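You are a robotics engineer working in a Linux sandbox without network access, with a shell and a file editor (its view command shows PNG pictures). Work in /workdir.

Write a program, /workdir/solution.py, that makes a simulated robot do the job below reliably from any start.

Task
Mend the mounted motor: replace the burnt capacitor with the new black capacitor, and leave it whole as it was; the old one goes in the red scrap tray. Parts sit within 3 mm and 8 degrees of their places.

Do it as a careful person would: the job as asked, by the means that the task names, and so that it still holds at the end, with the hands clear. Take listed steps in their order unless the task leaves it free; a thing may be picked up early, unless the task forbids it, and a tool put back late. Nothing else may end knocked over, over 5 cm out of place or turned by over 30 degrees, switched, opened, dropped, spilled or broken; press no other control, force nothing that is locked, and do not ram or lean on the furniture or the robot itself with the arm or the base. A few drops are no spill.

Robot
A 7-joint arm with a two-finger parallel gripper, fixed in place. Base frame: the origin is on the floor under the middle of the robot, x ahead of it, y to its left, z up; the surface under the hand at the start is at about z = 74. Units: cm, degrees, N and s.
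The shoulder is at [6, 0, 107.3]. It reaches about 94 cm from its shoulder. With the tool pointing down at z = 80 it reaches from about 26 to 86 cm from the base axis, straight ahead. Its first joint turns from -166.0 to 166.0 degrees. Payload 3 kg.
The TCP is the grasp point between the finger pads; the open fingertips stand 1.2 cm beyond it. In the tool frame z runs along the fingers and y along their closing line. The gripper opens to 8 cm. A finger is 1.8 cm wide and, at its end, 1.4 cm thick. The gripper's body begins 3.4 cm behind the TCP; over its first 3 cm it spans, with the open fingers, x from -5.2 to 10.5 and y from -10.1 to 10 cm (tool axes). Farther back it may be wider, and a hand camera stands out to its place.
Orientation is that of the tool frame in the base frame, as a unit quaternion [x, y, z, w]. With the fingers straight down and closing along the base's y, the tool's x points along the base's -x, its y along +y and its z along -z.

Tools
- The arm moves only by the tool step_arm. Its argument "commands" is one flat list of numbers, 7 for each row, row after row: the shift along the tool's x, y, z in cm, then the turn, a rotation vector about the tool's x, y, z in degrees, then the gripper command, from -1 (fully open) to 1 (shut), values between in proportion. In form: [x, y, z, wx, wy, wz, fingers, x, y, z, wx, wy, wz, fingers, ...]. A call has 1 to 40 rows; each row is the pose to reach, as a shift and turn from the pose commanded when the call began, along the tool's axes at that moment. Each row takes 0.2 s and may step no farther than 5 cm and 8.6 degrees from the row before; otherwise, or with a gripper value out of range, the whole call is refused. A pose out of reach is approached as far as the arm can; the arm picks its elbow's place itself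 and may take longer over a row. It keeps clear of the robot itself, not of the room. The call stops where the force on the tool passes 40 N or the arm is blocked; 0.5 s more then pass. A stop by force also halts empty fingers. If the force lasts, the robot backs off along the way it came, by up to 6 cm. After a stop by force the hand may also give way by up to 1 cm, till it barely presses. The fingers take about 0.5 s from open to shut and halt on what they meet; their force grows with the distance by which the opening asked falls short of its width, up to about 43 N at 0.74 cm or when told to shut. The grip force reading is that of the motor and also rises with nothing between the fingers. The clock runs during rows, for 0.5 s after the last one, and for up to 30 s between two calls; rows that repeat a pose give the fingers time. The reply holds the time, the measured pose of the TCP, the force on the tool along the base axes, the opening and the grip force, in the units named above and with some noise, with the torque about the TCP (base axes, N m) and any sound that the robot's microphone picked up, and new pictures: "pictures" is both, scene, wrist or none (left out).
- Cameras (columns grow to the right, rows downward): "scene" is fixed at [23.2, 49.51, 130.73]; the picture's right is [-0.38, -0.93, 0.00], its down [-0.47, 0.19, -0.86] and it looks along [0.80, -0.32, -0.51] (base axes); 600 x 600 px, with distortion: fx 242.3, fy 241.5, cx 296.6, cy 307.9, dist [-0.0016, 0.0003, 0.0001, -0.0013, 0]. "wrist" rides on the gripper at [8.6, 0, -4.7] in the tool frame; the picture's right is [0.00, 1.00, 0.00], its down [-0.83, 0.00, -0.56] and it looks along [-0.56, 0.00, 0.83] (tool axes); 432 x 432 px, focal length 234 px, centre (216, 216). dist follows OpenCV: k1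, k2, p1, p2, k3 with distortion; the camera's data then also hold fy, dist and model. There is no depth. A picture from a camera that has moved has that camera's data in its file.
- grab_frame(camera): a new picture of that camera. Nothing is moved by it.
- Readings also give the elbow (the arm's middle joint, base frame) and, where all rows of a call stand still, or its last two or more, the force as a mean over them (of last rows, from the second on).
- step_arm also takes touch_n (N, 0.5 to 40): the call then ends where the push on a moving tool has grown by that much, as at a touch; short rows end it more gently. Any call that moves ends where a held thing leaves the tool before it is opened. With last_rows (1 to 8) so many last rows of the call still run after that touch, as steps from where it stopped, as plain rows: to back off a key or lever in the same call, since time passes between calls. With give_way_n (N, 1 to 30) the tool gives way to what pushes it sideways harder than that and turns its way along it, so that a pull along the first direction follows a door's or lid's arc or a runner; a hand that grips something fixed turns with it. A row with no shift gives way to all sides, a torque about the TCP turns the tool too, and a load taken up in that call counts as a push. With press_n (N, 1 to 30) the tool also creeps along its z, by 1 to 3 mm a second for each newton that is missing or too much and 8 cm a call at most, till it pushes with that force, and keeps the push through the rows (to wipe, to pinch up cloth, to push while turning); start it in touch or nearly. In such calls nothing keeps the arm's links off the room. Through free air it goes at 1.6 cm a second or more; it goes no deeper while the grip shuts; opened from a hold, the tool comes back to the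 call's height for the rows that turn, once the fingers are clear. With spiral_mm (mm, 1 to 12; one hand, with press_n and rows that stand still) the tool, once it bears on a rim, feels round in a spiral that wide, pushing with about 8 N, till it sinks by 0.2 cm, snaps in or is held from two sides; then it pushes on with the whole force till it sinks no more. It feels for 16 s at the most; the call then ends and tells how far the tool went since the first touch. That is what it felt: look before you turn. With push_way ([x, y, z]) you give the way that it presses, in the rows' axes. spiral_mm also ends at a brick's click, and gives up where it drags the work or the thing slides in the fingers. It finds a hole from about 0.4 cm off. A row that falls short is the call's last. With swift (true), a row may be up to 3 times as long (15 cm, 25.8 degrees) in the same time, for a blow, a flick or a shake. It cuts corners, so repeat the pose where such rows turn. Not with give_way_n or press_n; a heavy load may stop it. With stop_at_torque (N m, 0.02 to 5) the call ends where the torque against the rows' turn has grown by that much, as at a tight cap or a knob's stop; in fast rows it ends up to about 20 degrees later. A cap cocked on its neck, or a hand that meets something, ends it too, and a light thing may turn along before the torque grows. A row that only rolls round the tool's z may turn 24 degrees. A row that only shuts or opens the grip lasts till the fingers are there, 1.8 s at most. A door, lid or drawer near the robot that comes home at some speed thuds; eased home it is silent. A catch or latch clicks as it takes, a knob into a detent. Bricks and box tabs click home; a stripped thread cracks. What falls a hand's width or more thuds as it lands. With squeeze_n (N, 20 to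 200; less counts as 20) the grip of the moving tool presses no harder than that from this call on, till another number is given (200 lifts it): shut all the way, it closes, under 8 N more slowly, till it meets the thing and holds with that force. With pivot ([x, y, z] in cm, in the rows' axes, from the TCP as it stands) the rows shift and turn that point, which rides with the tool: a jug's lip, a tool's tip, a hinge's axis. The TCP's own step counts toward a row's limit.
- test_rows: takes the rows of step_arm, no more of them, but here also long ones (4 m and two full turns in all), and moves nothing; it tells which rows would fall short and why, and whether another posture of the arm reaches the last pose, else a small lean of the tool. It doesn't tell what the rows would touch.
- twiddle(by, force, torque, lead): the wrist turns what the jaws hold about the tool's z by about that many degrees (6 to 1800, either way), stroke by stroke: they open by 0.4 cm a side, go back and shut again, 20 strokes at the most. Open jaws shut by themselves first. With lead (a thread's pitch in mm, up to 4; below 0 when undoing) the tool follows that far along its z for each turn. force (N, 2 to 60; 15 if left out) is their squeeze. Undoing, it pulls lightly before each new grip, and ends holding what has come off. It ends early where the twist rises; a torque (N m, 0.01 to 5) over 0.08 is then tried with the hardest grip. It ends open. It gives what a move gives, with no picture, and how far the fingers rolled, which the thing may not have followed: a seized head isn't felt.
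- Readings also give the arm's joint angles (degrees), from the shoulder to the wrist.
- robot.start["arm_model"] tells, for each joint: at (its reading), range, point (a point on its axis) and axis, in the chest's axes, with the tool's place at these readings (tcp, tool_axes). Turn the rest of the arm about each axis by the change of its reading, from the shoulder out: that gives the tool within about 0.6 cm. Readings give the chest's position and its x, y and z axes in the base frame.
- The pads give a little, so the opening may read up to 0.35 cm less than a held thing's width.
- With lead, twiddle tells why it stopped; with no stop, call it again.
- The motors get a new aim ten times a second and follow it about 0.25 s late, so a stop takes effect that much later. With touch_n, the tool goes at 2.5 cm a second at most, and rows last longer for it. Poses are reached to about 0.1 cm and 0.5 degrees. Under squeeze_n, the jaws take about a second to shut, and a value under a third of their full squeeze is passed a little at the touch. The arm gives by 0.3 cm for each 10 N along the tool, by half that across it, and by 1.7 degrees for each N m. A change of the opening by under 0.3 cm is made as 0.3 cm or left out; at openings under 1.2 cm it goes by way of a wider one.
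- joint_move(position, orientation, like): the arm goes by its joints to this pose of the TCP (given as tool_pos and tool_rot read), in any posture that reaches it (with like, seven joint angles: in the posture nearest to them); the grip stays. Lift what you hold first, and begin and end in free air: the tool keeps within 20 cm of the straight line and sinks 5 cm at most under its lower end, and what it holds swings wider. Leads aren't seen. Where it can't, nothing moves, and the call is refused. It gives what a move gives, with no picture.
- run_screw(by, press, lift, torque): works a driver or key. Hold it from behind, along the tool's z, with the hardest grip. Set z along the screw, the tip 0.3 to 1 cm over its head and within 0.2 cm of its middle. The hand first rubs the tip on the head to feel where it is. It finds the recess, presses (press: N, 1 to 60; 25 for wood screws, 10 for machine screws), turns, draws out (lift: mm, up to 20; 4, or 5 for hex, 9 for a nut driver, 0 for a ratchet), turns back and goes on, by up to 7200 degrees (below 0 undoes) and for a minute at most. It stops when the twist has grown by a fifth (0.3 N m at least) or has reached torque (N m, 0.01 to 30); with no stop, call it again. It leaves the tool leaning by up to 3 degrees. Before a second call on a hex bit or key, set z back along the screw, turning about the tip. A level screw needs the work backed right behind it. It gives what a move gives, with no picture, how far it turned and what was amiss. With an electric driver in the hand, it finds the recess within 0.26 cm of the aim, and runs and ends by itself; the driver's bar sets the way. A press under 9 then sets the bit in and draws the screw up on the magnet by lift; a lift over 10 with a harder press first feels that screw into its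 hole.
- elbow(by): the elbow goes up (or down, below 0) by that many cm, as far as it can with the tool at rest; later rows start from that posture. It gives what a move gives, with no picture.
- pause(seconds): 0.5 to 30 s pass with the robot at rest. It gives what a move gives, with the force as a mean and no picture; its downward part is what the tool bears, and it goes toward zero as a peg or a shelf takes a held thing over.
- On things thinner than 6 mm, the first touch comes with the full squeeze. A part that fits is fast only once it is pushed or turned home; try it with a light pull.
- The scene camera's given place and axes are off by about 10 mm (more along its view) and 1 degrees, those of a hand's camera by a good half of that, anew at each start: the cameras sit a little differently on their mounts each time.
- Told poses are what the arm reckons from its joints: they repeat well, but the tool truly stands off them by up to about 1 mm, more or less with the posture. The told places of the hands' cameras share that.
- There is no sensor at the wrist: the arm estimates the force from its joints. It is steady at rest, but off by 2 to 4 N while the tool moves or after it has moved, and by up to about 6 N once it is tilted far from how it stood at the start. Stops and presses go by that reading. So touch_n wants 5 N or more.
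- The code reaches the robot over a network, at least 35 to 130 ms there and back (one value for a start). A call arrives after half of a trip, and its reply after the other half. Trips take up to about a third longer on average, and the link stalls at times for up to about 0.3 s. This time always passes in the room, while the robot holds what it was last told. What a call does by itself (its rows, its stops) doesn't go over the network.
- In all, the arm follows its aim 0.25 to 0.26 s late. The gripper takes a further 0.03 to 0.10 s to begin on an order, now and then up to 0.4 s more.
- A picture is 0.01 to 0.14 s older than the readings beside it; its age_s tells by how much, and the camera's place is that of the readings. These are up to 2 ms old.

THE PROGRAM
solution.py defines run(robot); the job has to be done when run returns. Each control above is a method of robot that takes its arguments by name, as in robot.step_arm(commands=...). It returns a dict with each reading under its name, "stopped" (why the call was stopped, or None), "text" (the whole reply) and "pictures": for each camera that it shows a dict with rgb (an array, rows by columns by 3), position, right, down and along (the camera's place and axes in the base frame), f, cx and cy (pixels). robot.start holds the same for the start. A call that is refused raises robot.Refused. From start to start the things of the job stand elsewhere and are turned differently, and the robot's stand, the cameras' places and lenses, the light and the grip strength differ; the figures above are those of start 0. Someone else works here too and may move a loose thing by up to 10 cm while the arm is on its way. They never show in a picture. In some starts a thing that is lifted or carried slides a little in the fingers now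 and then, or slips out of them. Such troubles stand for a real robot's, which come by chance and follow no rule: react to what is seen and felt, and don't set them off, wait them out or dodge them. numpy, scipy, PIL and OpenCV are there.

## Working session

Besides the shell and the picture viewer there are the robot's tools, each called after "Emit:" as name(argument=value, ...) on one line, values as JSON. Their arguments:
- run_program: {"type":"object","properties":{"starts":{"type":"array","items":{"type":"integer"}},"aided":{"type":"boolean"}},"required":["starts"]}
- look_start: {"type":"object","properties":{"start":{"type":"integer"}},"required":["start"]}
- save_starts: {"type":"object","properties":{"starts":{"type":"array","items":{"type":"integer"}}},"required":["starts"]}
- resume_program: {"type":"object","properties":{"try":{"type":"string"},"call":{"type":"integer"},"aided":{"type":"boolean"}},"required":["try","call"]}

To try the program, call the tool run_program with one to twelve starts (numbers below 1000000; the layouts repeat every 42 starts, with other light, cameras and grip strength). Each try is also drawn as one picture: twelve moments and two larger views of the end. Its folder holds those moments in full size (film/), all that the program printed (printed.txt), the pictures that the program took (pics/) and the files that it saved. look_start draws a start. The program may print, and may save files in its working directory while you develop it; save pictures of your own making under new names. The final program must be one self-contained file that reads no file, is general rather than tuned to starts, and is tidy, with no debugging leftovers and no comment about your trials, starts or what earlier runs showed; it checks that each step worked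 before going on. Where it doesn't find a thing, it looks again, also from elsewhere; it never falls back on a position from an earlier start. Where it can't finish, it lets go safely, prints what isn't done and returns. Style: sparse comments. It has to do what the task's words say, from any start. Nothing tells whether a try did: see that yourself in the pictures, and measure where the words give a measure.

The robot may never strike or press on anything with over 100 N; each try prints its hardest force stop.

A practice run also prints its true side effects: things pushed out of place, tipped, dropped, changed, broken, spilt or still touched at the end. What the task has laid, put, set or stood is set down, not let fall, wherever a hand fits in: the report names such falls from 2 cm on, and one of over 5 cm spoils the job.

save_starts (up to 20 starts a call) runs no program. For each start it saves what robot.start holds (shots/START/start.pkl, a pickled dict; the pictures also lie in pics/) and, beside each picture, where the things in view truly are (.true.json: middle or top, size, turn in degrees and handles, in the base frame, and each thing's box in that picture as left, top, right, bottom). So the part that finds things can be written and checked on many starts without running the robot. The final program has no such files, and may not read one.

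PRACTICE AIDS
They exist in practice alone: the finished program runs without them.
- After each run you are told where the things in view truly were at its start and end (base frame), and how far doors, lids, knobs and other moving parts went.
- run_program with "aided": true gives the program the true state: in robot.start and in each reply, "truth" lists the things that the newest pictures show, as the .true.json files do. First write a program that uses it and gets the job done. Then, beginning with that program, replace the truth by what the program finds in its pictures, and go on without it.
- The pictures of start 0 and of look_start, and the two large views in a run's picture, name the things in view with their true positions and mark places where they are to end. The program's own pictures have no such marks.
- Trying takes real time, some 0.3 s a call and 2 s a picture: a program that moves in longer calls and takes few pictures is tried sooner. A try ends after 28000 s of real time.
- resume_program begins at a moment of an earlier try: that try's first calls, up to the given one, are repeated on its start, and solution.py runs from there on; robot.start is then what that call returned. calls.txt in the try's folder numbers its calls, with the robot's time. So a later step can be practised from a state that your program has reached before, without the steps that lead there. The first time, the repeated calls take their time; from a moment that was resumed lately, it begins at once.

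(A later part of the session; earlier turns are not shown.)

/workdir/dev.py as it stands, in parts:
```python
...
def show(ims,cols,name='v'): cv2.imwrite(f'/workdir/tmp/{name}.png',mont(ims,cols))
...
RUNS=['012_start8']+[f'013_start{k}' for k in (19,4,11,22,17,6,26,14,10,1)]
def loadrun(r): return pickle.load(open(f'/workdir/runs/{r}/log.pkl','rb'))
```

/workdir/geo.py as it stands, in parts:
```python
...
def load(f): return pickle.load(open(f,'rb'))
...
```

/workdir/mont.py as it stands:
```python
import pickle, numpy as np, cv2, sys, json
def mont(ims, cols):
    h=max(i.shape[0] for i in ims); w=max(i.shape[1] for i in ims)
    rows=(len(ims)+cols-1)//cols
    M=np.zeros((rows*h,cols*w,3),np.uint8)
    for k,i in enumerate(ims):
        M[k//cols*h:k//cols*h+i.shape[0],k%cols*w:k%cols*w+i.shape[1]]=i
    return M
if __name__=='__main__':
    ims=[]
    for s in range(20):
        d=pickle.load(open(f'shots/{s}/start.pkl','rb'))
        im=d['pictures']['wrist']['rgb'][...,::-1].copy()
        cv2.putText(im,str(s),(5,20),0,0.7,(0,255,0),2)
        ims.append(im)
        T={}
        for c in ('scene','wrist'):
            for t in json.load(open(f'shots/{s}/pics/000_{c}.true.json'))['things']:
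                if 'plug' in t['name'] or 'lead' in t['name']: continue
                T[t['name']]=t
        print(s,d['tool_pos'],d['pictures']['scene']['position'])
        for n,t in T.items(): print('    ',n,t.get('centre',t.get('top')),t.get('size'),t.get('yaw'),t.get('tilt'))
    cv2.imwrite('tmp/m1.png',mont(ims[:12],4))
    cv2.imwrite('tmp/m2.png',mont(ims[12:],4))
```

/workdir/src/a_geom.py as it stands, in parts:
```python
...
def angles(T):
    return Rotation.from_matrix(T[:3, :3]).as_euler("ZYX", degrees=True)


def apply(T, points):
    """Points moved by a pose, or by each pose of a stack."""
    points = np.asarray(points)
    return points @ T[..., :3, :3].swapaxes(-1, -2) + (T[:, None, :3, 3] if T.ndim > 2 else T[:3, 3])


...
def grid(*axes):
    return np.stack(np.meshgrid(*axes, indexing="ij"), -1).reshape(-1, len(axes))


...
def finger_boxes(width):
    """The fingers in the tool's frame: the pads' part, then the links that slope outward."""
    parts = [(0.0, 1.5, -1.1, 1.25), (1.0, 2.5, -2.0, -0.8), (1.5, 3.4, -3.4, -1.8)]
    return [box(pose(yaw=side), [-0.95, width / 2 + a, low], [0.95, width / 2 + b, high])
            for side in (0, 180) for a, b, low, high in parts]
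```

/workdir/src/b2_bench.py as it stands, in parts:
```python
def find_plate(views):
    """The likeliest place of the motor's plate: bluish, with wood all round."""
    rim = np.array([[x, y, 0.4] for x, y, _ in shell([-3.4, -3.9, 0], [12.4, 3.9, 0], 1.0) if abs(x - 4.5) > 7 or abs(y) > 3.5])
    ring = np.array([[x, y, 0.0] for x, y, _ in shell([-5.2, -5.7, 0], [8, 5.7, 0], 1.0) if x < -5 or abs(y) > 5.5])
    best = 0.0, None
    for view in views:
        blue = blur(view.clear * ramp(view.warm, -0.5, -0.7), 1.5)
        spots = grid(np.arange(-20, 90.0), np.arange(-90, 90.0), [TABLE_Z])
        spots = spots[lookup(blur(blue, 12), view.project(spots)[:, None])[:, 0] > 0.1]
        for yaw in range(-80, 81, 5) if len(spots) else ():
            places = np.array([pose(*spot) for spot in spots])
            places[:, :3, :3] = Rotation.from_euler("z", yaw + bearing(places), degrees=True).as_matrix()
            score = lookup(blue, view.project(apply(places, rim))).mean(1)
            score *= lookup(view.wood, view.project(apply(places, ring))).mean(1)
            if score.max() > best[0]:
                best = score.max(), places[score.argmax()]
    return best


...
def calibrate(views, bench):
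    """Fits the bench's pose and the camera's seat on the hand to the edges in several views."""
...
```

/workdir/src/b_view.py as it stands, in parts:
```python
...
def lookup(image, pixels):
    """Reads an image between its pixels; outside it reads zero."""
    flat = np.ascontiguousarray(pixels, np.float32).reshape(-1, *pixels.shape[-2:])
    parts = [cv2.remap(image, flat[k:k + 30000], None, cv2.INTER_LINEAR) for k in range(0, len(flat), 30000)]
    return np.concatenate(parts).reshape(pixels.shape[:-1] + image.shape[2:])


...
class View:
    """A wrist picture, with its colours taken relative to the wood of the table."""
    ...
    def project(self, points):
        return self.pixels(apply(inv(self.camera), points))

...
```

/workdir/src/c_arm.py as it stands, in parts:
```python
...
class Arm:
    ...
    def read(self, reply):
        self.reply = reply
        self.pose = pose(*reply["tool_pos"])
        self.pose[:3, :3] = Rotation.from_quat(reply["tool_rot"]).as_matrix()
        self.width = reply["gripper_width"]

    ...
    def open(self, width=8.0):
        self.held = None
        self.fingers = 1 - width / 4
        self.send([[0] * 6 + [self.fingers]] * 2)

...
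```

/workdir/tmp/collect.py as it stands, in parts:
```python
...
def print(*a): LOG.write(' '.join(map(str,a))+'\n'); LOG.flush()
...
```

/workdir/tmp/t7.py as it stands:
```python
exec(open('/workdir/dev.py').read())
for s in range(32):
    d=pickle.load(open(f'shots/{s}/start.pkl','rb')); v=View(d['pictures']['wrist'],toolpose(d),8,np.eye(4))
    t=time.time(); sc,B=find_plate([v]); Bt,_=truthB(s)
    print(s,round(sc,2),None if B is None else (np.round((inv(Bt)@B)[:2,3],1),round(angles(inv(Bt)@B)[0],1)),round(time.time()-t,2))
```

View /workdir/tmp/v.png

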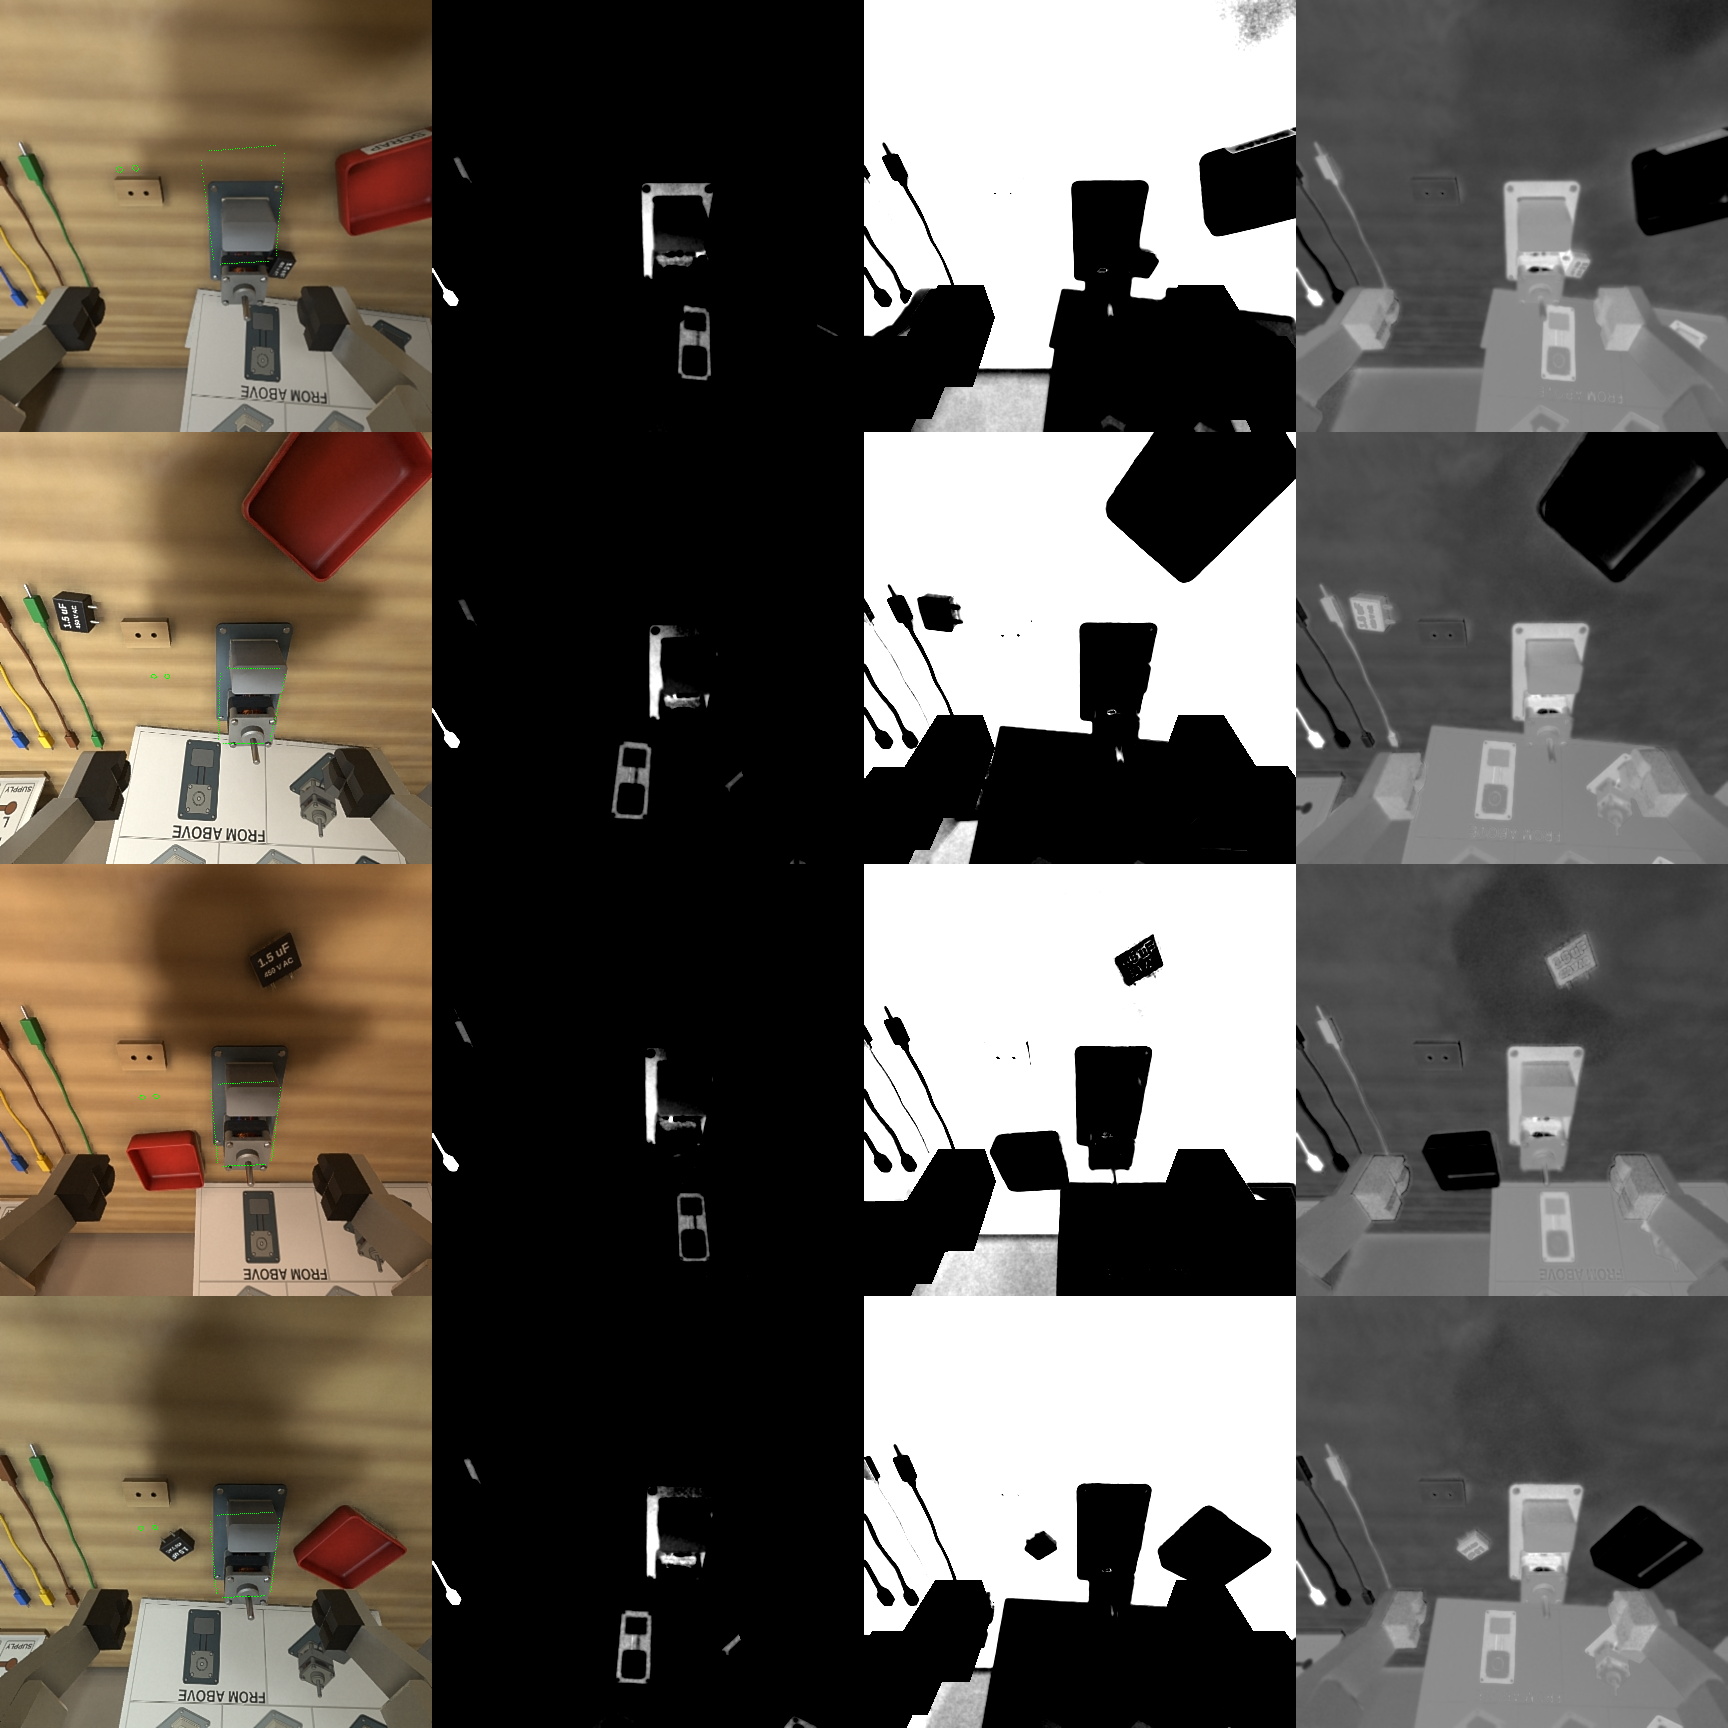

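```bash
cd /workdir && sed -i 's/blue = blur(view.clear \* ramp(view.warm, -0.5, -0.7), 1.5)/blue = blur(view.clear * ramp(view.pale, 0.35, 0.8), 1.5)/; s/\[:, 0\] > 0.1\]/[:, 0] > 0.2]/' src/b2_bench.py && python tmp/t7.py | sed 's/np.float64//; s/array//' | paste - - && cat > tmp/t8.py <<'E'
exec(open('/workdir/dev.py').read())
out={}; ims=[]
for r in RUNS:
  for extra in ((),('coverhover','parked','blockdone')):
    d=loadrun(r); V=[View(e['pic'],e['tool'],e['w'],np.eye(4)) for e in d['log'] if e['name'][:6]=='survey' or e['name'] in extra]
    t=time.time(); sc,B0=find_plate(V[:1]); m,B,n1,n2=calibrate(V,B0); p,res,ma=calibrate.info
    D=inv(d['B'])@B
    print(r,len(V),round(sc,2),n1,n2,len(res),'rms %.2f'%np.sqrt(np.mean(res[abs(res)<1]**2)),'B',np.round(D[:3,3],2),round(angles(D)[0],2),'mount',np.round(p[:6],2),np.round(p[10:],2),round(time.time()-t,1))
    out[r]=(m,B)
pickle.dump(out,open('tmp/cal.pkl','wb'))
E
python tmp/t8.py
```

```text
0 0.56 (([0.3, 0. ]), (1.7)) 0.15	1 0.51 (([0.3, 1. ]), (-1.4)) 0.17
2 0.52 (([-0.7, -1. ]), (1.4)) 0.32	3 0.49 (([0.3, 0. ]), (0.3)) 0.32
4 0.12 (([ -6.7, -63. ]), (46.3)) 0.05	5 0.44 (([1.3, 0. ]), (-3.7)) 0.22
6 0.43 (([1.3, 0. ]), (2.3)) 0.24	7 0.19 (([ 7.3, -4. ]), (70.8)) 0.19
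8 0.44 (([-4.7,  0. ]), (-4.4)) 0.37	9 0.52 (([ 1.3, -1. ]), (0.7)) 0.33
10 0.27 (([ 6.3, -6. ]), (63.4)) 0.18	11 0.5 (([-3.7,  0. ]), (3.7)) 0.26
12 0.41 (([0.3, 0. ]), (-2.2)) 0.36	13 0.56 (([1.3, 1. ]), (2.0)) 0.53
14 0.57 (([-0.7,  0. ]), (0.8)) 0.29	15 0.35 (([0.3, 0. ]), (-4.2)) 0.39
16 0.41 (([-2.7, -1. ]), (1.2)) 0.23	17 0.46 (([0.7, 0.7]), (-3.0)) 0.38
18 0.49 (([0.3, 1. ]), (-2.5)) 0.19	19 0.6 (([-0.7, -1. ]), (8.1)) 0.2
20 0.53 (([1.3, 1. ]), (2.0)) 0.41	21 0.56 (([1.3, 0. ]), (-1.3)) 0.16
22 0.3 (([-1.3,  0.1]), (-3.8)) 0.67	23 0.49 (([ 0.3, -1. ]), (2.0)) 0.2
24 0.33 (([0.3, 0. ]), (-4.7)) 0.2	25 0.61 (([1.3, 0. ]), (-1.8)) 0.2
26 0.22 (([ 7.3, -3. ]), (6.6)) 0.38	27 0.48 (([-0.7,  0. ]), (-1.8)) 0.41
28 0.56 (([ 0.3, -1. ]), (4.5)) 0.28	29 0.42 (([-0.7,  0. ]), (-0.6)) 0.18
30 0.5 (([1.3, 0. ]), (5.4)) 0.23	31 0.14 (([ 6.3, -6. ]), (28.0)) 0.1
012_start8 4 0.65 119 96 219 rms 0.21 B [-0.17  0.04 -0.06] -0.16 mount [ 0.78  0.15 -0.03  0.71 -0.04 -0.3 ] [ 0.01  0.01 -0.01 -0.  ] 0.3
012_start8 7 0.65 187 99 296 rms 0.23 B [-0.2   0.03 -0.05] 0.03 mount [ 0.75  0.16 -0.13  0.58  0.01 -0.24] [ 0.01 -0.   -0.04 -0.  ] 0.4
013_start19 4 0.63 141 96 238 rms 0.18 B [-0.06 -0.09 -0.02] -0.39 mount [ 0.81  0.5   0.29  0.43 -0.61 -0.13] [-0.    0.03  0.01 -0.03] 0.4
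013_start19 7 0.63 196 96 293 rms 0.19 B [-0.06 -0.08  0.09] 0.17 mount [ 0.66  0.51  0.03 -0.02 -0.35 -0.22] [ 0.04 -0.04 -0.1  -0.03] 0.5
013_start4 4 0.6 91 96 194 rms 0.23 B [0.12 0.04 0.04] -0.51 mount [ 0.59 -0.04 -0.2   0.72 -0.54 -0.3 ] [ 0.02 -0.03 -0.01 -0.04] 0.3
013_start4 7 0.6 160 96 262 rms 0.24 B [ 0.08 -0.    0.06] -0.04 mount [ 0.52  0.07 -0.18  0.2  -0.44 -0.08] [-0.    0.    0.02 -0.04] 0.4
013_start11 4 0.63 63 0 66 rms 0.19 B [-0.08  0.07 -0.08] -0.73 mount [ 1.3   2.36  4.94  0.6  -2.24 -0.42] [-0.3  0.   0.   0. ] 0.5
013_start11 7 0.63 103 0 107 rms 0.25 B [ 2.27  1.25 -0.02] -0.67 mount [ 1.98  4.92  4.23  0.62 -1.69  0.37] [0. 0. 0. 0.] 0.6
013_start22 4 0.51 151 96 248 rms 0.21 B [-0.06 -0.03 -0.18] -0.97 mount [ 0.39  0.28 -0.96  0.9  -0.69 -0.  ] [ 0.01  0.01 -0.01 -0.03] 0.4
013_start22 7 0.51 218 97 324 rms 0.23 B [-0.11 -0.09 -0.13] -0.14 mount [ 0.31  0.41 -0.92  0.1  -0.58  0.22] [-0.02  0.03  0.06 -0.03] 0.5
013_start17 4 0.64 142 96 240 rms 0.21 B [-0.    0.   -0.11] -0.52 mount [-0.23 -0.01 -0.67  0.74  0.37  0.29] [ 0.01  0.03 -0.03 -0.02] 0.4
013_start17 7 0.64 204 96 310 rms 0.21 B [-0.02 -0.03 -0.05] -0.08 mount [-0.3   0.   -0.73  0.42  0.47  0.23] [ 0.01  0.01 -0.02 -0.02] 0.5
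013_start6 4 0.68 148 96 245 rms 0.24 B [-0.06  0.11 -0.12] -1.53 mount [ 0.47 -0.8   0.14  1.36 -0.13 -0.31] [ 0.02  0.03 -0.07 -0.04] 0.3
013_start6 4 0.68 148 96 245 rms 0.24 B [-0.06  0.11 -0.12] -1.53 mount [ 0.47 -0.8   0.14  1.36 -0.13 -0.31] [ 0.02  0.03 -0.07 -0.04] 0.3
013_start26 4 0.64 113 96 213 rms 0.20 B [ 0.01  0.04 -0.01] -0.54 mount [-0.51 -0.57  0.53  1.09  0.2   0.07] [ 0.01  0.01 -0.01 -0.01] 0.4
013_start26 8 0.64 170 96 271 rms 0.19 B [0.   0.03 0.04] -0.21 mount [-0.59 -0.55  0.51  0.81  0.35  0.05] [ 0.01 -0.   -0.01 -0.01] 0.5
013_start14 4 0.64 142 96 245 rms 0.28 B [-0.06  0.01 -0.04] -0.85 mount [ 0.25  0.41  0.56  0.81 -0.38 -0.25] [ 0.02  0.05 -0.02 -0.01] 0.3
013_start14 7 0.64 199 98 319 rms 0.32 B [-0.1  -0.01 -0.05] -0.29 mount [ 0.19  0.46  0.46  0.46 -0.28 -0.09] [ 0.03  0.   -0.04 -0.01] 0.4
013_start10 4 0.63 146 96 245 rms 0.21 B [-0.05  0.13 -0.1 ] -0.22 mount [-0.24  0.06 -0.38 -0.04  0.2   0.45] [ 0.01  0.02 -0.   -0.02] 0.3
013_start10 7 0.63 213 100 319 rms 0.21 B [-0.06  0.13 -0.09] -0.14 mount [-0.26  0.04 -0.47 -0.08  0.21  0.44] [ 0.02  0.   -0.05 -0.01] 0.4
013_start1 4 0.58 148 96 245 rms 0.21 B [ 0.06 -0.01 -0.04] -0.73 mount [ 0.02  0.1   0.65  0.01 -0.74 -0.07] [-0.01  0.04  0.01 -0.03] 0.3
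013_start1 7 0.58 181 96 277 rms 0.22 B [ 0.05 -0.    0.  ] -0.4 mount [-0.1   0.08  0.46 -0.27 -0.55 -0.15] [ 0.03  0.01 -0.09 -0.03] 0.4
```

```bash
cd /workdir && cat > tmp/t10.py <<'E'
exec(open('/workdir/dev.py').read())
cal=pickle.load(open('tmp/cal.pkl','rb')); ims=[]
for r,n in (('013_start19','surveyD'),('013_start17','laid'),('013_start10','tiltheld'),('013_start4','parked')):
    d=loadrun(r); e=[e for e in d['log'] if e['name']==n][0]; v=View(e['pic'],e['tool'],e['w'],cal[r][0])
    # orthophoto of the plane x=0.9 in the tool frame
    s=50; g=grid([0.9],np.arange(-10,10,1/s*1.0),np.arange(2.5,-4,-1/s*1.0)).reshape(1000,-1,3).transpose(1,0,2)
    uv=v.project(apply(v.tool,g.reshape(-1,3))).reshape(g.shape[:2]+(2,))
    im=np.uint8(lookup(v.rgb,uv)[...,::-1]).copy()
    for k in range(-10,11):
        cv2.line(im,(int((k+10)*s),0),(int((k+10)*s),8),(0,255,0))
    for z in (1,0,-1,-2,-3): cv2.line(im,(480,int((2.5-z)*s)),(520,int((2.5-z)*s)),(0,255,0))
    for T,h in finger_boxes(v.width):
        c=T[:3,3]; cv2.rectangle(im,(int((c[1]-h[1]+10)*s),int((2.5-c[2]-h[2])*s)),(int((c[1]+h[1]+10)*s),int((2.5-c[2]+h[2])*s)),(0,0,255),1)
    ims.append(im)
show(ims,1)
E
python tmp/t10.py
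```

```text
(no output)
```

View /workdir/tmp/v.png

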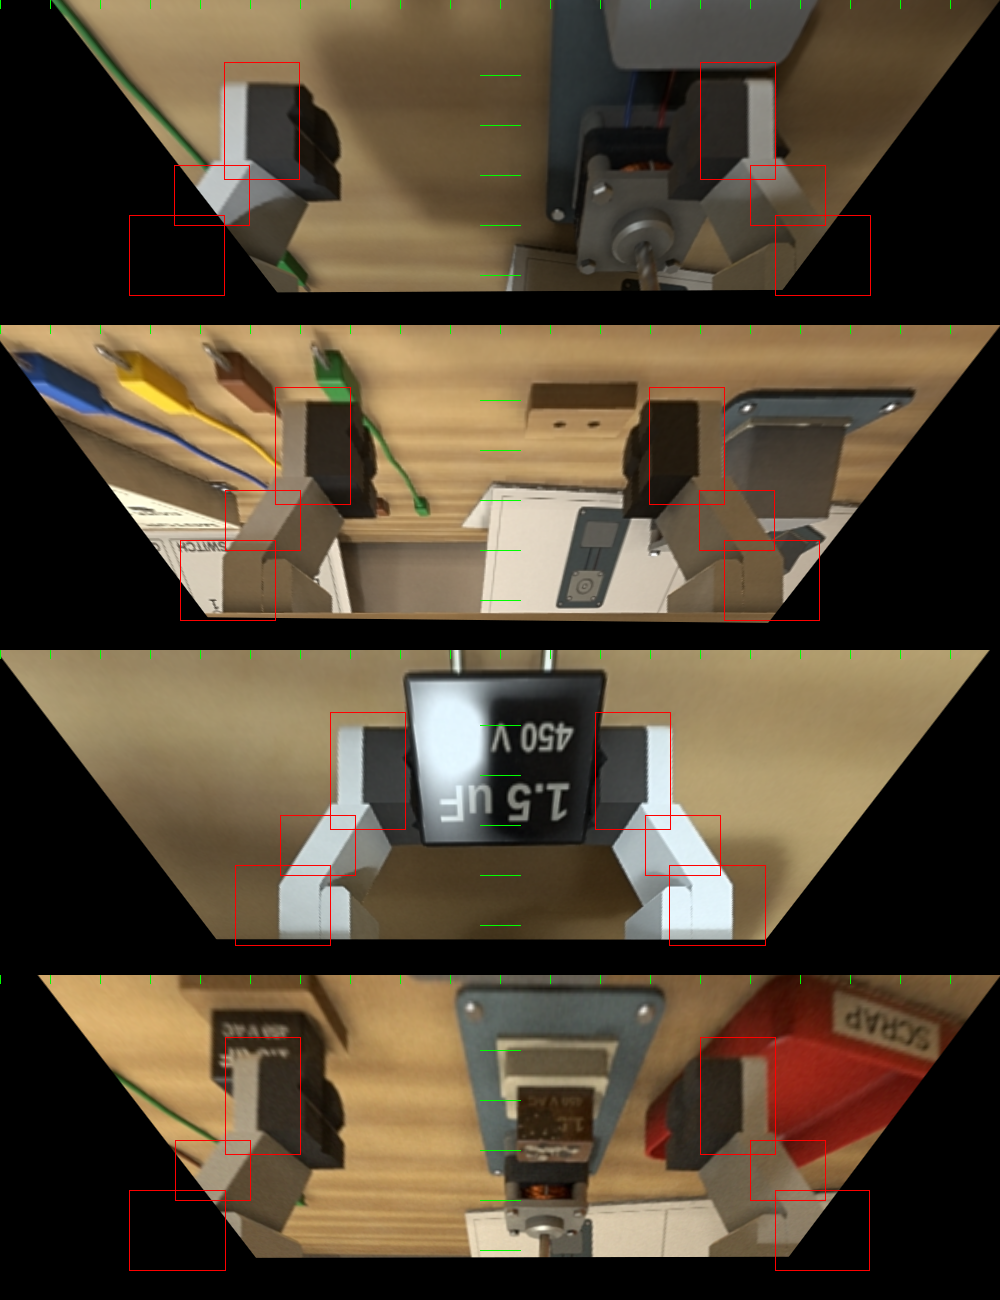

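```bash
cd /workdir && cat > src/a_geom.py <<'E'
import cv2
import numpy as np
from numpy.linalg import inv, norm
from scipy.optimize import least_squares
from scipy.spatial.transform import Rotation

TABLE_Z = 74.0
SHOULDER = np.array([6.0, 0.0])
DOWN = np.diag([-1.0, 1.0, -1.0, 1.0])
LENS = np.array([[0, -0.827, -0.562, 8.575], [1, 0, 0, 0], [0, -0.562, 0.827, -4.71], [0, 0, 0, 1]])


def pose(x=0.0, y=0.0, z=0.0, yaw=0.0, pitch=0.0, roll=0.0):
    return poses([[x, y, z, yaw, pitch, roll]])[0]


def poses(rows):
    """A stack of poses from rows of x, y, z, yaw, pitch and roll."""
    rows = np.array(rows, float)
    T = np.tile(np.eye(4), (len(rows), 1, 1))
    T[:, :3, :3] = Rotation.from_euler("ZYX", rows[:, 3:], degrees=True).as_matrix()
    T[:, :3, 3] = rows[:, :3]
    return T


def hand(*args, **kwargs):
    """A tool pose: fingers down, and with a positive pitch the camera's side raised."""
    return pose(*args, **kwargs) @ DOWN


def angles(T):
    return Rotation.from_matrix(T[:3, :3]).as_euler("ZYX", degrees=True)


def apply(T, points):
    """Points moved by a pose, or by each pose of a stack."""
    return np.asarray(points) @ T[..., :3, :3].swapaxes(-1, -2) + (T[:, None, :3, 3] if T.ndim > 2 else T[:3, 3])


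def raised(T, height):
    return pose(z=height) @ T


def gap(A, B):
    """Distance and angle between two poses."""
    cosine = (np.trace(A[:3, :3].T @ B[:3, :3]) - 1) / 2
    return norm(A[:3, 3] - B[:3, 3]), np.degrees(np.arccos(np.clip(cosine, -1, 1)))


def bearing(T):
    x, y = (T[..., :2, 3] - SHOULDER).T
    return np.degrees(np.arctan2(y, x))


def grid(*axes):
    return np.stack(np.meshgrid(*axes, indexing="ij"), -1).reshape(-1, len(axes))


def shell(half, spacing):
    """Points on the surface of a box about the origin."""
    points = grid(*[np.linspace(-h, h, int(np.ceil(2 * h / spacing)) + 1) for h in half])
    return points[np.isclose(abs(points), half).any(1)]


def box(T, low, high):
    """A box as the pose of its middle and its half sizes."""
    low, high = np.array(low, float), np.array(high, float)
    return T @ pose(*(low + high) / 2), (high - low) / 2


def box_distance(points, T, half):
    out = np.abs(apply(inv(T), points)) - half
    return norm(np.maximum(out, 0), axis=-1) + np.minimum(out.max(-1), 0)


def free_share(start, points, boxes):
    """Which share of the way from start to each point is free of the boxes."""
    share = np.ones(points.shape[:-1])
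    for T, half in boxes:
        origin = apply(inv(T), start)
        way = apply(inv(T), points) - origin + 1e-9
        ends = (-half - origin) / way, (half - origin) / way
        enter, leave = np.minimum(*ends).max(-1), np.maximum(*ends).min(-1)
        share = np.where((enter < leave) & (enter > 0), np.minimum(share, enter), share)
    return share


def finger_boxes(tool, width):
    """The fingers' ends, and behind them their links, which slope outward."""
    parts = [(0.0, 1.45, -1.1, 1.25), (0.5, 2.1, -1.6, -0.6), (1.0, 2.7, -3.6, -1.4)]
    return [box(tool @ pose(yaw=side), [-0.95, width / 2 + a, low], [0.95, width / 2 + b, high])
            for side in (0, 180) for a, b, low, high in parts]


def bench_boxes(bench):
    """What is fixed, in the bench's frame: origin on the table under the socket, x towards the motor."""
    extents = dict(plate=([-4, -4.5, -2], [13, 4.5, 0.45]), flange=([-2, -2.8, 0], [2, 2.8, 0.8]),
                   socket=([-1.65, -2.45, 0], [1.65, 2.45, 2.25]), motor=([6, -3, 0], [12, 3, 5.7]),
                   hub=([7.6, -1.4, 5], [10.4, 1.4, 6.6]), shaft=([8.6, -0.4, 5], [9.4, 0.4, 9.5]),
                   block=([-4.7, -15.1, -2], [-1.3, -9.9, 1.1]))
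    return {name: box(bench, *extent) for name, extent in extents.items()}
E
cat > src/b_view.py <<'E'
def ramp(value, zero, one):
    return np.clip((value - zero) / (one - zero), 0, 1)


def blur(image, sigma):
    return cv2.GaussianBlur(image, (0, 0), sigma)


def lookup(image, pixels):
    """Reads an image between its pixels; outside it reads zero."""
    flat = np.float32(pixels).reshape(-1, 2)
    rows = np.pad(flat, ((0, -len(flat) % 1024 + 1024), (0, 0))).reshape(-1, 1024, 2)
    values = cv2.remap(image, rows, None, cv2.INTER_LINEAR).reshape((-1,) + image.shape[2:])
    return values[:len(flat)].reshape(pixels.shape[:-1] + image.shape[2:])


class View:
    """A wrist picture, with its colours taken relative to the wood of the table."""

    def __init__(self, picture, width, mount):
        self.width, self.mount = width, mount
        self.told = pose(*picture["position"])
        self.told[:3, :3] = Rotation.from_matrix(np.c_[picture["right"], picture["down"], picture["along"]]).as_matrix()
        self.tool = self.told @ inv(LENS)
        self.focal, self.centre = picture["f"], np.float32([picture["cx"] - 0.5, picture["cy"] - 0.5])
        self.rgb = picture["rgb"].astype(np.float32)
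        red, green, blue = np.log(blur(self.rgb, 0.7) + 4).transpose(2, 0, 1)
        light, warm, green = (red + green + blue) / 3, red - blue, green - (red + blue) / 2
        wood = (abs(warm - 0.7) < 0.38) & (abs(green - 0.11) < 0.09) & (light > 3.7)
        lit = wood & (light >= np.median(light[wood])) if wood.sum() > 500 else light >= np.median(light)
        self.light, self.warm, self.green = (c - np.median(c[lit]) for c in (light, warm, green))
        self.plain = self.rgb / np.median(self.rgb[lit], 0)
        # Wood grows warmer in the shade; allowing for that, it has no paleness.
        self.pale = 0.3 * np.maximum(-self.light - 0.2, 0) - self.warm
        self.wood = ramp(self.pale, 0.3, 0.15) * ramp(self.pale, -0.5, -0.3) * ramp(abs(self.green - 0.03), 0.18, 0.12)
        self.wood *= self.nearness(finger_boxes(self.tool, width), 0.5) == 0

    @property
    def camera(self):
        return self.told @ self.mount

    def pixels(self, local):
        return local[..., :2] / np.maximum(local[..., 2:], 0.01) * self.focal + self.centre

    def project(self, points):
        return self.pixels(apply(inv(self.camera), points))

    def nearness(self, boxes, margin):
        """For each pixel the inverse depth of the nearest box that it shows, or zero."""
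        image = np.zeros(self.light.shape, np.float32)
        for T, half in boxes:
            T, half = inv(self.camera) @ T, half + margin
            corners = apply(T, shell(half, 99))
            if corners[:, 2].max() > 1:
                mask = np.zeros(image.shape, np.uint8)
                cv2.fillConvexPoly(mask, cv2.convexHull(np.int32(np.clip(self.pixels(corners), -2e4, 2e4))), 1)
                rows, columns = np.nonzero(mask)
                far = 100 * np.c_[(np.c_[columns, rows] - self.centre) / self.focal, np.ones(len(rows))]
                share = free_share(np.zeros(3), far, [(T, half)])
                image[rows, columns] = np.maximum(image[rows, columns], (share < 1) / (100 * share + 2 * margin))
        return image
E
cat > src/b2_bench.py <<'E'
def find_plate(views):
    """The likeliest place of the motor's plate: a bluish oblong with wood round it."""
    inside = shell([8, 4, 0], 0.8) + [4.5, 0, 0.4]
    inside = inside[(inside[:, 0] < -2.5) | (abs(inside[:, 1]) > 3.5)]
    around = np.r_[grid([-5], np.arange(-4, 4.1, 0.4), [0]), grid(np.arange(-4, 9.0), [-5.6, 5.6], [0])]
    spots = grid(np.arange(-20, 90.0), np.arange(-90, 90.0), [TABLE_Z])
    blues = [blur(ramp(view.pale, 0.4, 0.8), 1.5) for view in views]
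    spots = spots[lookup(blur(blues[-1], 12), views[-1].project(spots)) > 0.15]
    best = 0.0, None
    for yaw in range(-80, 81, 5) if len(spots) else ():
        places = poses(np.c_[spots, yaw + bearing(poses(np.c_[spots, 0 * spots])), 0 * spots[:, :2]])
        score = 0
        for view, blue in zip(views, blues):
            pixels = view.project(apply(places, inside))
            score += (np.sqrt(lookup(blue, pixels).mean(1)) * (1 - lookup(view.wood, pixels).mean(1)) ** 3
                      * lookup(view.wood, view.project(apply(places, around))).mean(1)) / len(views)
        if score.max() > best[0]:
            best = score.max(), places[score.argmax()]
    return best


def find_edges(image, pixels, normals, reach):
    """How far along each normal the image falls most steeply, and by how much."""
    steps = np.arange(-reach - 1, reach + 1.01, 0.25)
    profile = lookup(image, pixels[:, None] + normals[:, None] * steps[:, None])
    fall = profile[:, :-8] - profile[:, 8:]
    steps, peak = steps[4:-4], fall.argmax(1)
    weight = np.maximum(fall - 0.6 * fall.max(1, keepdims=True), 0) * (abs(steps - steps[peak, None]) < 2) + 1e-9
    return weight @ steps / weight.sum(1), fall.max(1)


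def landmarks(width):
    """Edges as points, outward normals and directions: the plate's, the block's holes' and the fingertips'."""
    plate = [[x, 4.5 * side, 0.4, 0, side, 0] for x in np.arange(-3, 12.1, 0.5) for side in (1, -1)]
    plate += [[4.5 + 8.5 * side, y, 0.4, side, 0, 0] for y in np.arange(-3.5, 3.6, 0.25) for side in (1, -1)]
    circle = [(np.cos(turn), np.sin(turn)) for turn in np.radians(range(0, 360, 30))]
    holes = [[-3 + 0.31 * c, y + 0.31 * s, 1.1, c, s, 0] for y in (-13.4, -11.6) for c, s in circle]
    tips = [[0.9, side * (width / 2 + y), 0.9, 0, 0, 1] for y in np.arange(0.3, 0.8, 0.04) for side in (1, -1)]
    groups = zip(map(np.array, (plate, holes, tips)), ([0, 0, 1], [0, 0, 1], [1, 0, 0]))
    return [(rows[:, :3], rows[:, 3:], np.cross(rows[:, 3:], up)) for rows, up in groups]


def calibrate(views, bench):
    """Fits the camera's seat on the hand and the bench's pose; also counts the points that fit on the holes."""
    spread = np.array([0.8, 0.8, 0.8, 1, 1, 1, 3, 3, 0.1, 10, 0.02, 0.03, 0.2])
    marks = [(view, kind, *group) for view in views for kind, group in enumerate(landmarks(view.width))]

    def frame(p, view, kind):
        return inv(view.told @ pose(*p[:6])) @ (view.tool if kind == 2 else bench @ pose(*p[6:10]))

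    def misfits(p):
        return [((view.pixels(apply(frame(p, view, kind), points + p[10 + kind] * normals)) - found) * way).sum(1)
                for view, kind, points, normals, found, way in matches]

    p = np.zeros(13)
    for reach in (18, 12, 6, 3, 2, 1.5):
        matches = []
        for view, kind, points, normals, along in marks:
            local, marked = frame(p, view, kind), points + p[10 + kind] * normals
            pixels = view.pixels(apply(local, marked))
            way = (view.pixels(apply(local, marked + 0.1 * along)) - pixels)[:, ::-1] * [1, -1]
            way /= norm(way, axis=1, keepdims=True)
            image = -view.plain.mean(2) if kind else blur(view.plain[..., 2] - view.plain[..., 0], 0.6)
            shift, fall = find_edges(image, pixels, way, (reach, min(reach, 2.5), 2 * reach)[kind])
            found = pixels + way * shift[:, None]
            keep = (fall > 0.08) & (lookup(view.wood, found + (4, 4, 30)[kind] * way) > 0.5) & (kind == 0 or reach < 6)
            if kind == 0:
                eye = inv(local)[:3, 3]
                tall = [box(np.eye(4), [-2.3, -3.1, 0.5], [2.3, 3.1, 5.8]), box(np.eye(4), [5.7, -3.3, 0.5], [12.3, 3.3, 6])]
                keep &= (((eye - points) * normals).sum(1) < 2) & (free_share(eye, points, tall) == 1)
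            matches.append((view, kind, points[keep], normals[keep], found[keep], way[keep]))
        p = least_squares(lambda q: np.concatenate(misfits(q) + [0.3 * q / spread]), p,
                          loss="cauchy", f_scale=max(reach / 5, 0.4), x_scale=spread).x
    calibrate.info = p, misfits(p), matches
    return pose(*p[:6]), bench @ pose(*p[6:10]), (abs(np.concatenate(misfits(p)[1::3])) < 0.8).sum()
E
sed -i "s/View(d\['pictures'\]\['wrist'\],toolpose(d),8/View(d['pictures']['wrist'],8/" tmp/t7.py
python tmp/t7.py | sed 's/np.float64//; s/array//' | paste - - && cat > tmp/t8.py <<'E'
exec(open('/workdir/dev.py').read())
out={}; ims=[]
for r in RUNS:
  for extra in ((),('coverhover','parked','blockdone')):
    d=loadrun(r); V=[View(e['pic'],e['w'],np.eye(4)) for e in d['log'] if e['name'][:6]=='survey' or e['name'] in extra]
    t=time.time(); sc,B0=find_plate(V[:4][::-1]); m,B,n2=calibrate(V,B0); p,res,ma=calibrate.info
    D=inv(d['B'])@B; R=[np.concatenate(res[k::3]) for k in range(3)]
    print(r,len(V),round(sc,2),n2,[(len(x),round(float(np.sqrt(np.mean(x[abs(x)<1]**2))),2)) for x in R],'B',np.round(D[:3,3],2),round(angles(D)[0],2),'mount',np.round(p[:6],2),np.round(p[10:],2),round(time.time()-t,1))
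    out[r]=(m,B)
pickle.dump(out,open('tmp/cal.pkl','wb'))
E
python tmp/t8.py
```

```text
0 0.73 (([-0.7,  0. ]), (2.2)) 0.11	1 0.67 (([0.3, 0. ]), (2.8)) 0.12
2 0.65 (([-0.7, -1. ]), (1.4)) 0.13	3 0.68 (([-0.7,  0. ]), (0.8)) 0.14
4 0.13 (([ -4.7, -52. ]), (-3.1)) 0.03	5 0.59 (([ 0.3, -1. ]), (1.0)) 0.16
6 0.58 (([0.3, 0. ]), (2.6)) 0.11	7 0.38 (([9.3, 1. ]), (88.7)) 0.09
8 0.51 (([-0.7, -1. ]), (3.1)) 0.33	9 0.55 (([ 1.3, -1. ]), (0.7)) 0.25
10 0.39 (([ 1.3, -1. ]), (89.2)) 0.1	11 0.56 (([0.3, 0. ]), (1.7)) 0.11
12 0.39 (([0.3, 0. ]), (2.8)) 0.28	13 0.74 (([1.3, 1. ]), (2.0)) 0.42
14 0.74 (([-0.7,  0. ]), (0.8)) 0.13	15 0.4 (([ 0.3, -1. ]), (0.0)) 0.31
16 0.6 (([ 0.3, -1. ]), (5.0)) 0.21	17 0.62 (([0., 0.]), (1.6)) 0.28
18 0.67 (([0.3, 0. ]), (1.7)) 0.08	19 0.67 (([-0.7,  0. ]), (-1.0)) 0.12
20 0.68 (([0.3, 1. ]), (2.5)) 0.15	21 0.71 (([1.3, 0. ]), (-1.3)) 0.08
22 0.54 (([-1.3,  0.1]), (-3.8)) 0.31	23 0.67 (([ 0.3, -1. ]), (2.0)) 0.16
24 0.5 (([0.3, 0. ]), (-4.7)) 0.14	25 0.77 (([1.3, 0. ]), (-1.8)) 0.1
26 0.37 (([9.3, 0. ]), (78.0)) 0.15	27 0.69 (([-0.7,  0. ]), (-1.8)) 0.33
28 0.71 (([ 0.3, -1. ]), (4.5)) 0.13	29 0.62 (([-0.7,  0. ]), (4.4)) 0.13
30 0.63 (([1.3, 0. ]), (0.4)) 0.12	31 0.35 (([ 8.3, -1. ]), (80.9)) 0.11
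012_start8 4 0.57 86 [(123, 0.23), (86, 0.18), (81, 0.18)] B [-0.18  0.03 -0.05] 0.07 mount [ 0.75  0.16 -0.03  0.52  0.02 -0.27] [0.01 0.02 0.13] 0.8
012_start8 7 0.57 87 [(190, 0.26), (89, 0.2), (158, 0.21)] B [-0.19  0.03 -0.04] 0.11 mount [ 0.74  0.16 -0.07  0.53  0.03 -0.3 ] [-0.    0.02  0.11] 1.2
013_start19 4 0.54 88 [(142, 0.16), (88, 0.21), (80, 0.14)] B [-0.07 -0.09 -0.01] -0.14 mount [ 0.77  0.51  0.26  0.27 -0.55 -0.11] [ 0.   -0.01  0.06] 0.9
013_start19 7 0.54 88 [(210, 0.22), (88, 0.23), (155, 0.16)] B [-0.05 -0.1   0.04] -0.01 mount [ 0.65  0.51  0.23  0.2  -0.31 -0.23] [ 0.01 -0.01  0.03] 1.3
013_start4 4 0.63 90 [(96, 0.3), (90, 0.2), (88, 0.22)] B [0.07 0.   0.06] 0.08 mount [ 0.49  0.07 -0.2   0.06 -0.38 -0.06] [ 0.01 -0.02  0.02] 0.7
013_start4 7 0.63 91 [(165, 0.27), (93, 0.22), (146, 0.25)] B [0.06 0.01 0.05] 0.05 mount [ 0.54  0.06 -0.19  0.1  -0.48 -0.05] [ 0.   -0.02  0.04] 1.0
013_start11 4 0.46 87 [(101, 0.22), (87, 0.25), (14, 0.53)] B [-0.13  0.06 -0.06] -0.47 mount [ 0.52 -0.01  0.86  0.78 -1.01  0.42] [ 0.01 -0.02  0.58] 0.9
013_start11 7 0.46 87 [(165, 0.2), (87, 0.26), (5, 0.1)] B [-0.16  0.01  0.04] 0.27 mount [ 0.37  0.07  0.78  0.04 -0.79  0.47] [ 0.   -0.02  0.18] 1.1
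013_start22 4 0.48 95 [(151, 0.21), (95, 0.27), (82, 0.19)] B [-0.09 -0.08 -0.08] -0.15 mount [ 0.24  0.37 -1.04  0.13 -0.48  0.07] [ 0.01 -0.01  0.08] 0.9
013_start22 7 0.48 96 [(219, 0.21), (100, 0.29), (158, 0.21)] B [-0.12 -0.08 -0.12] -0.14 mount [ 0.31  0.37 -1.02  0.13 -0.6   0.15] [-0.   -0.01  0.11] 1.3
013_start17 4 0.7 92 [(144, 0.24), (92, 0.2), (67, 0.19)] B [-0.01 -0.03 -0.07] -0.04 mount [-0.29  0.06 -0.67  0.38  0.47  0.37] [0.01 0.   0.09] 1.0
013_start17 7 0.7 92 [(210, 0.24), (96, 0.2), (114, 0.19)] B [-0.01 -0.03 -0.05] -0.04 mount [-0.31  0.02 -0.69  0.41  0.5   0.25] [0.01 0.   0.1 ] 1.3
013_start6 4 0.61 85 [(148, 0.24), (85, 0.21), (0, nan)] B [-0.05  0.09 -0.13] -1.22 mount [ 0.47 -0.76  0.26  1.18 -0.12 -0.24] [ 0.01 -0.02  0.  ] 0.7
013_start6 4 0.61 85 [(148, 0.24), (85, 0.21), (0, nan)] B [-0.05  0.09 -0.13] -1.22 mount [ 0.47 -0.76  0.26  1.18 -0.12 -0.24] [ 0.01 -0.02  0.  ] 0.7
013_start26 4 0.55 90 [(117, 0.22), (90, 0.19), (0, nan)] B [ 0.01  0.05 -0.03] -0.6 mount [-0.48 -0.58  0.56  1.18  0.17  0.08] [0.01 0.01 0.  ] 0.8
013_start26 8 0.55 92 [(172, 0.18), (95, 0.22), (0, nan)] B [-0.    0.04  0.03] -0.15 mount [-0.59 -0.54  0.55  0.78  0.37  0.08] [0.   0.01 0.  ] 1.2
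013_start14 4 0.66 90 [(149, 0.32), (90, 0.19), (78, 0.13)] B [-0.07 -0.02  0.02] -0.14 mount [ 0.14  0.48  0.53  0.27 -0.18 -0.17] [0.03 0.01 0.04] 0.8
013_start14 7 0.66 91 [(212, 0.36), (95, 0.22), (147, 0.14)] B [-0.1  -0.02 -0.03] -0.1 mount [ 0.17  0.49  0.53  0.31 -0.26 -0.07] [0.02 0.01 0.05] 1.1
013_start10 4 0.7 92 [(149, 0.23), (92, 0.19), (78, 0.09)] B [-0.05  0.12 -0.09] -0.11 mount [-0.25  0.06 -0.38 -0.1   0.22  0.46] [0.01 0.01 0.16] 0.8
013_start10 7 0.7 94 [(214, 0.22), (96, 0.19), (134, 0.09)] B [-0.05  0.12 -0.09] -0.08 mount [-0.28  0.07 -0.4  -0.09  0.25  0.46] [0.01 0.   0.14] 1.1
013_start1 4 0.68 92 [(149, 0.19), (92, 0.24), (64, 0.15)] B [ 0.06 -0.02 -0.  ] -0.28 mount [-0.06  0.12  0.59 -0.33 -0.61 -0.07] [ 0.01 -0.01  0.14] 0.8
013_start1 7 0.68 93 [(178, 0.23), (94, 0.26), (125, 0.13)] B [ 0.07 -0.03  0.02] -0.18 mount [-0.14  0.12  0.57 -0.38 -0.45 -0.15] [ 0.01 -0.01  0.12] 1.1
numpy/_core/fromnumeric.py:3860: RuntimeWarning: Mean of empty slice.
  return _methods._mean(a, axis=axis, dtype=dtype,
numpy/_core/_methods.py:144: RuntimeWarning: invalid value encountered in scalar divide
  ret = ret.dtype.type(ret / rcount)
```

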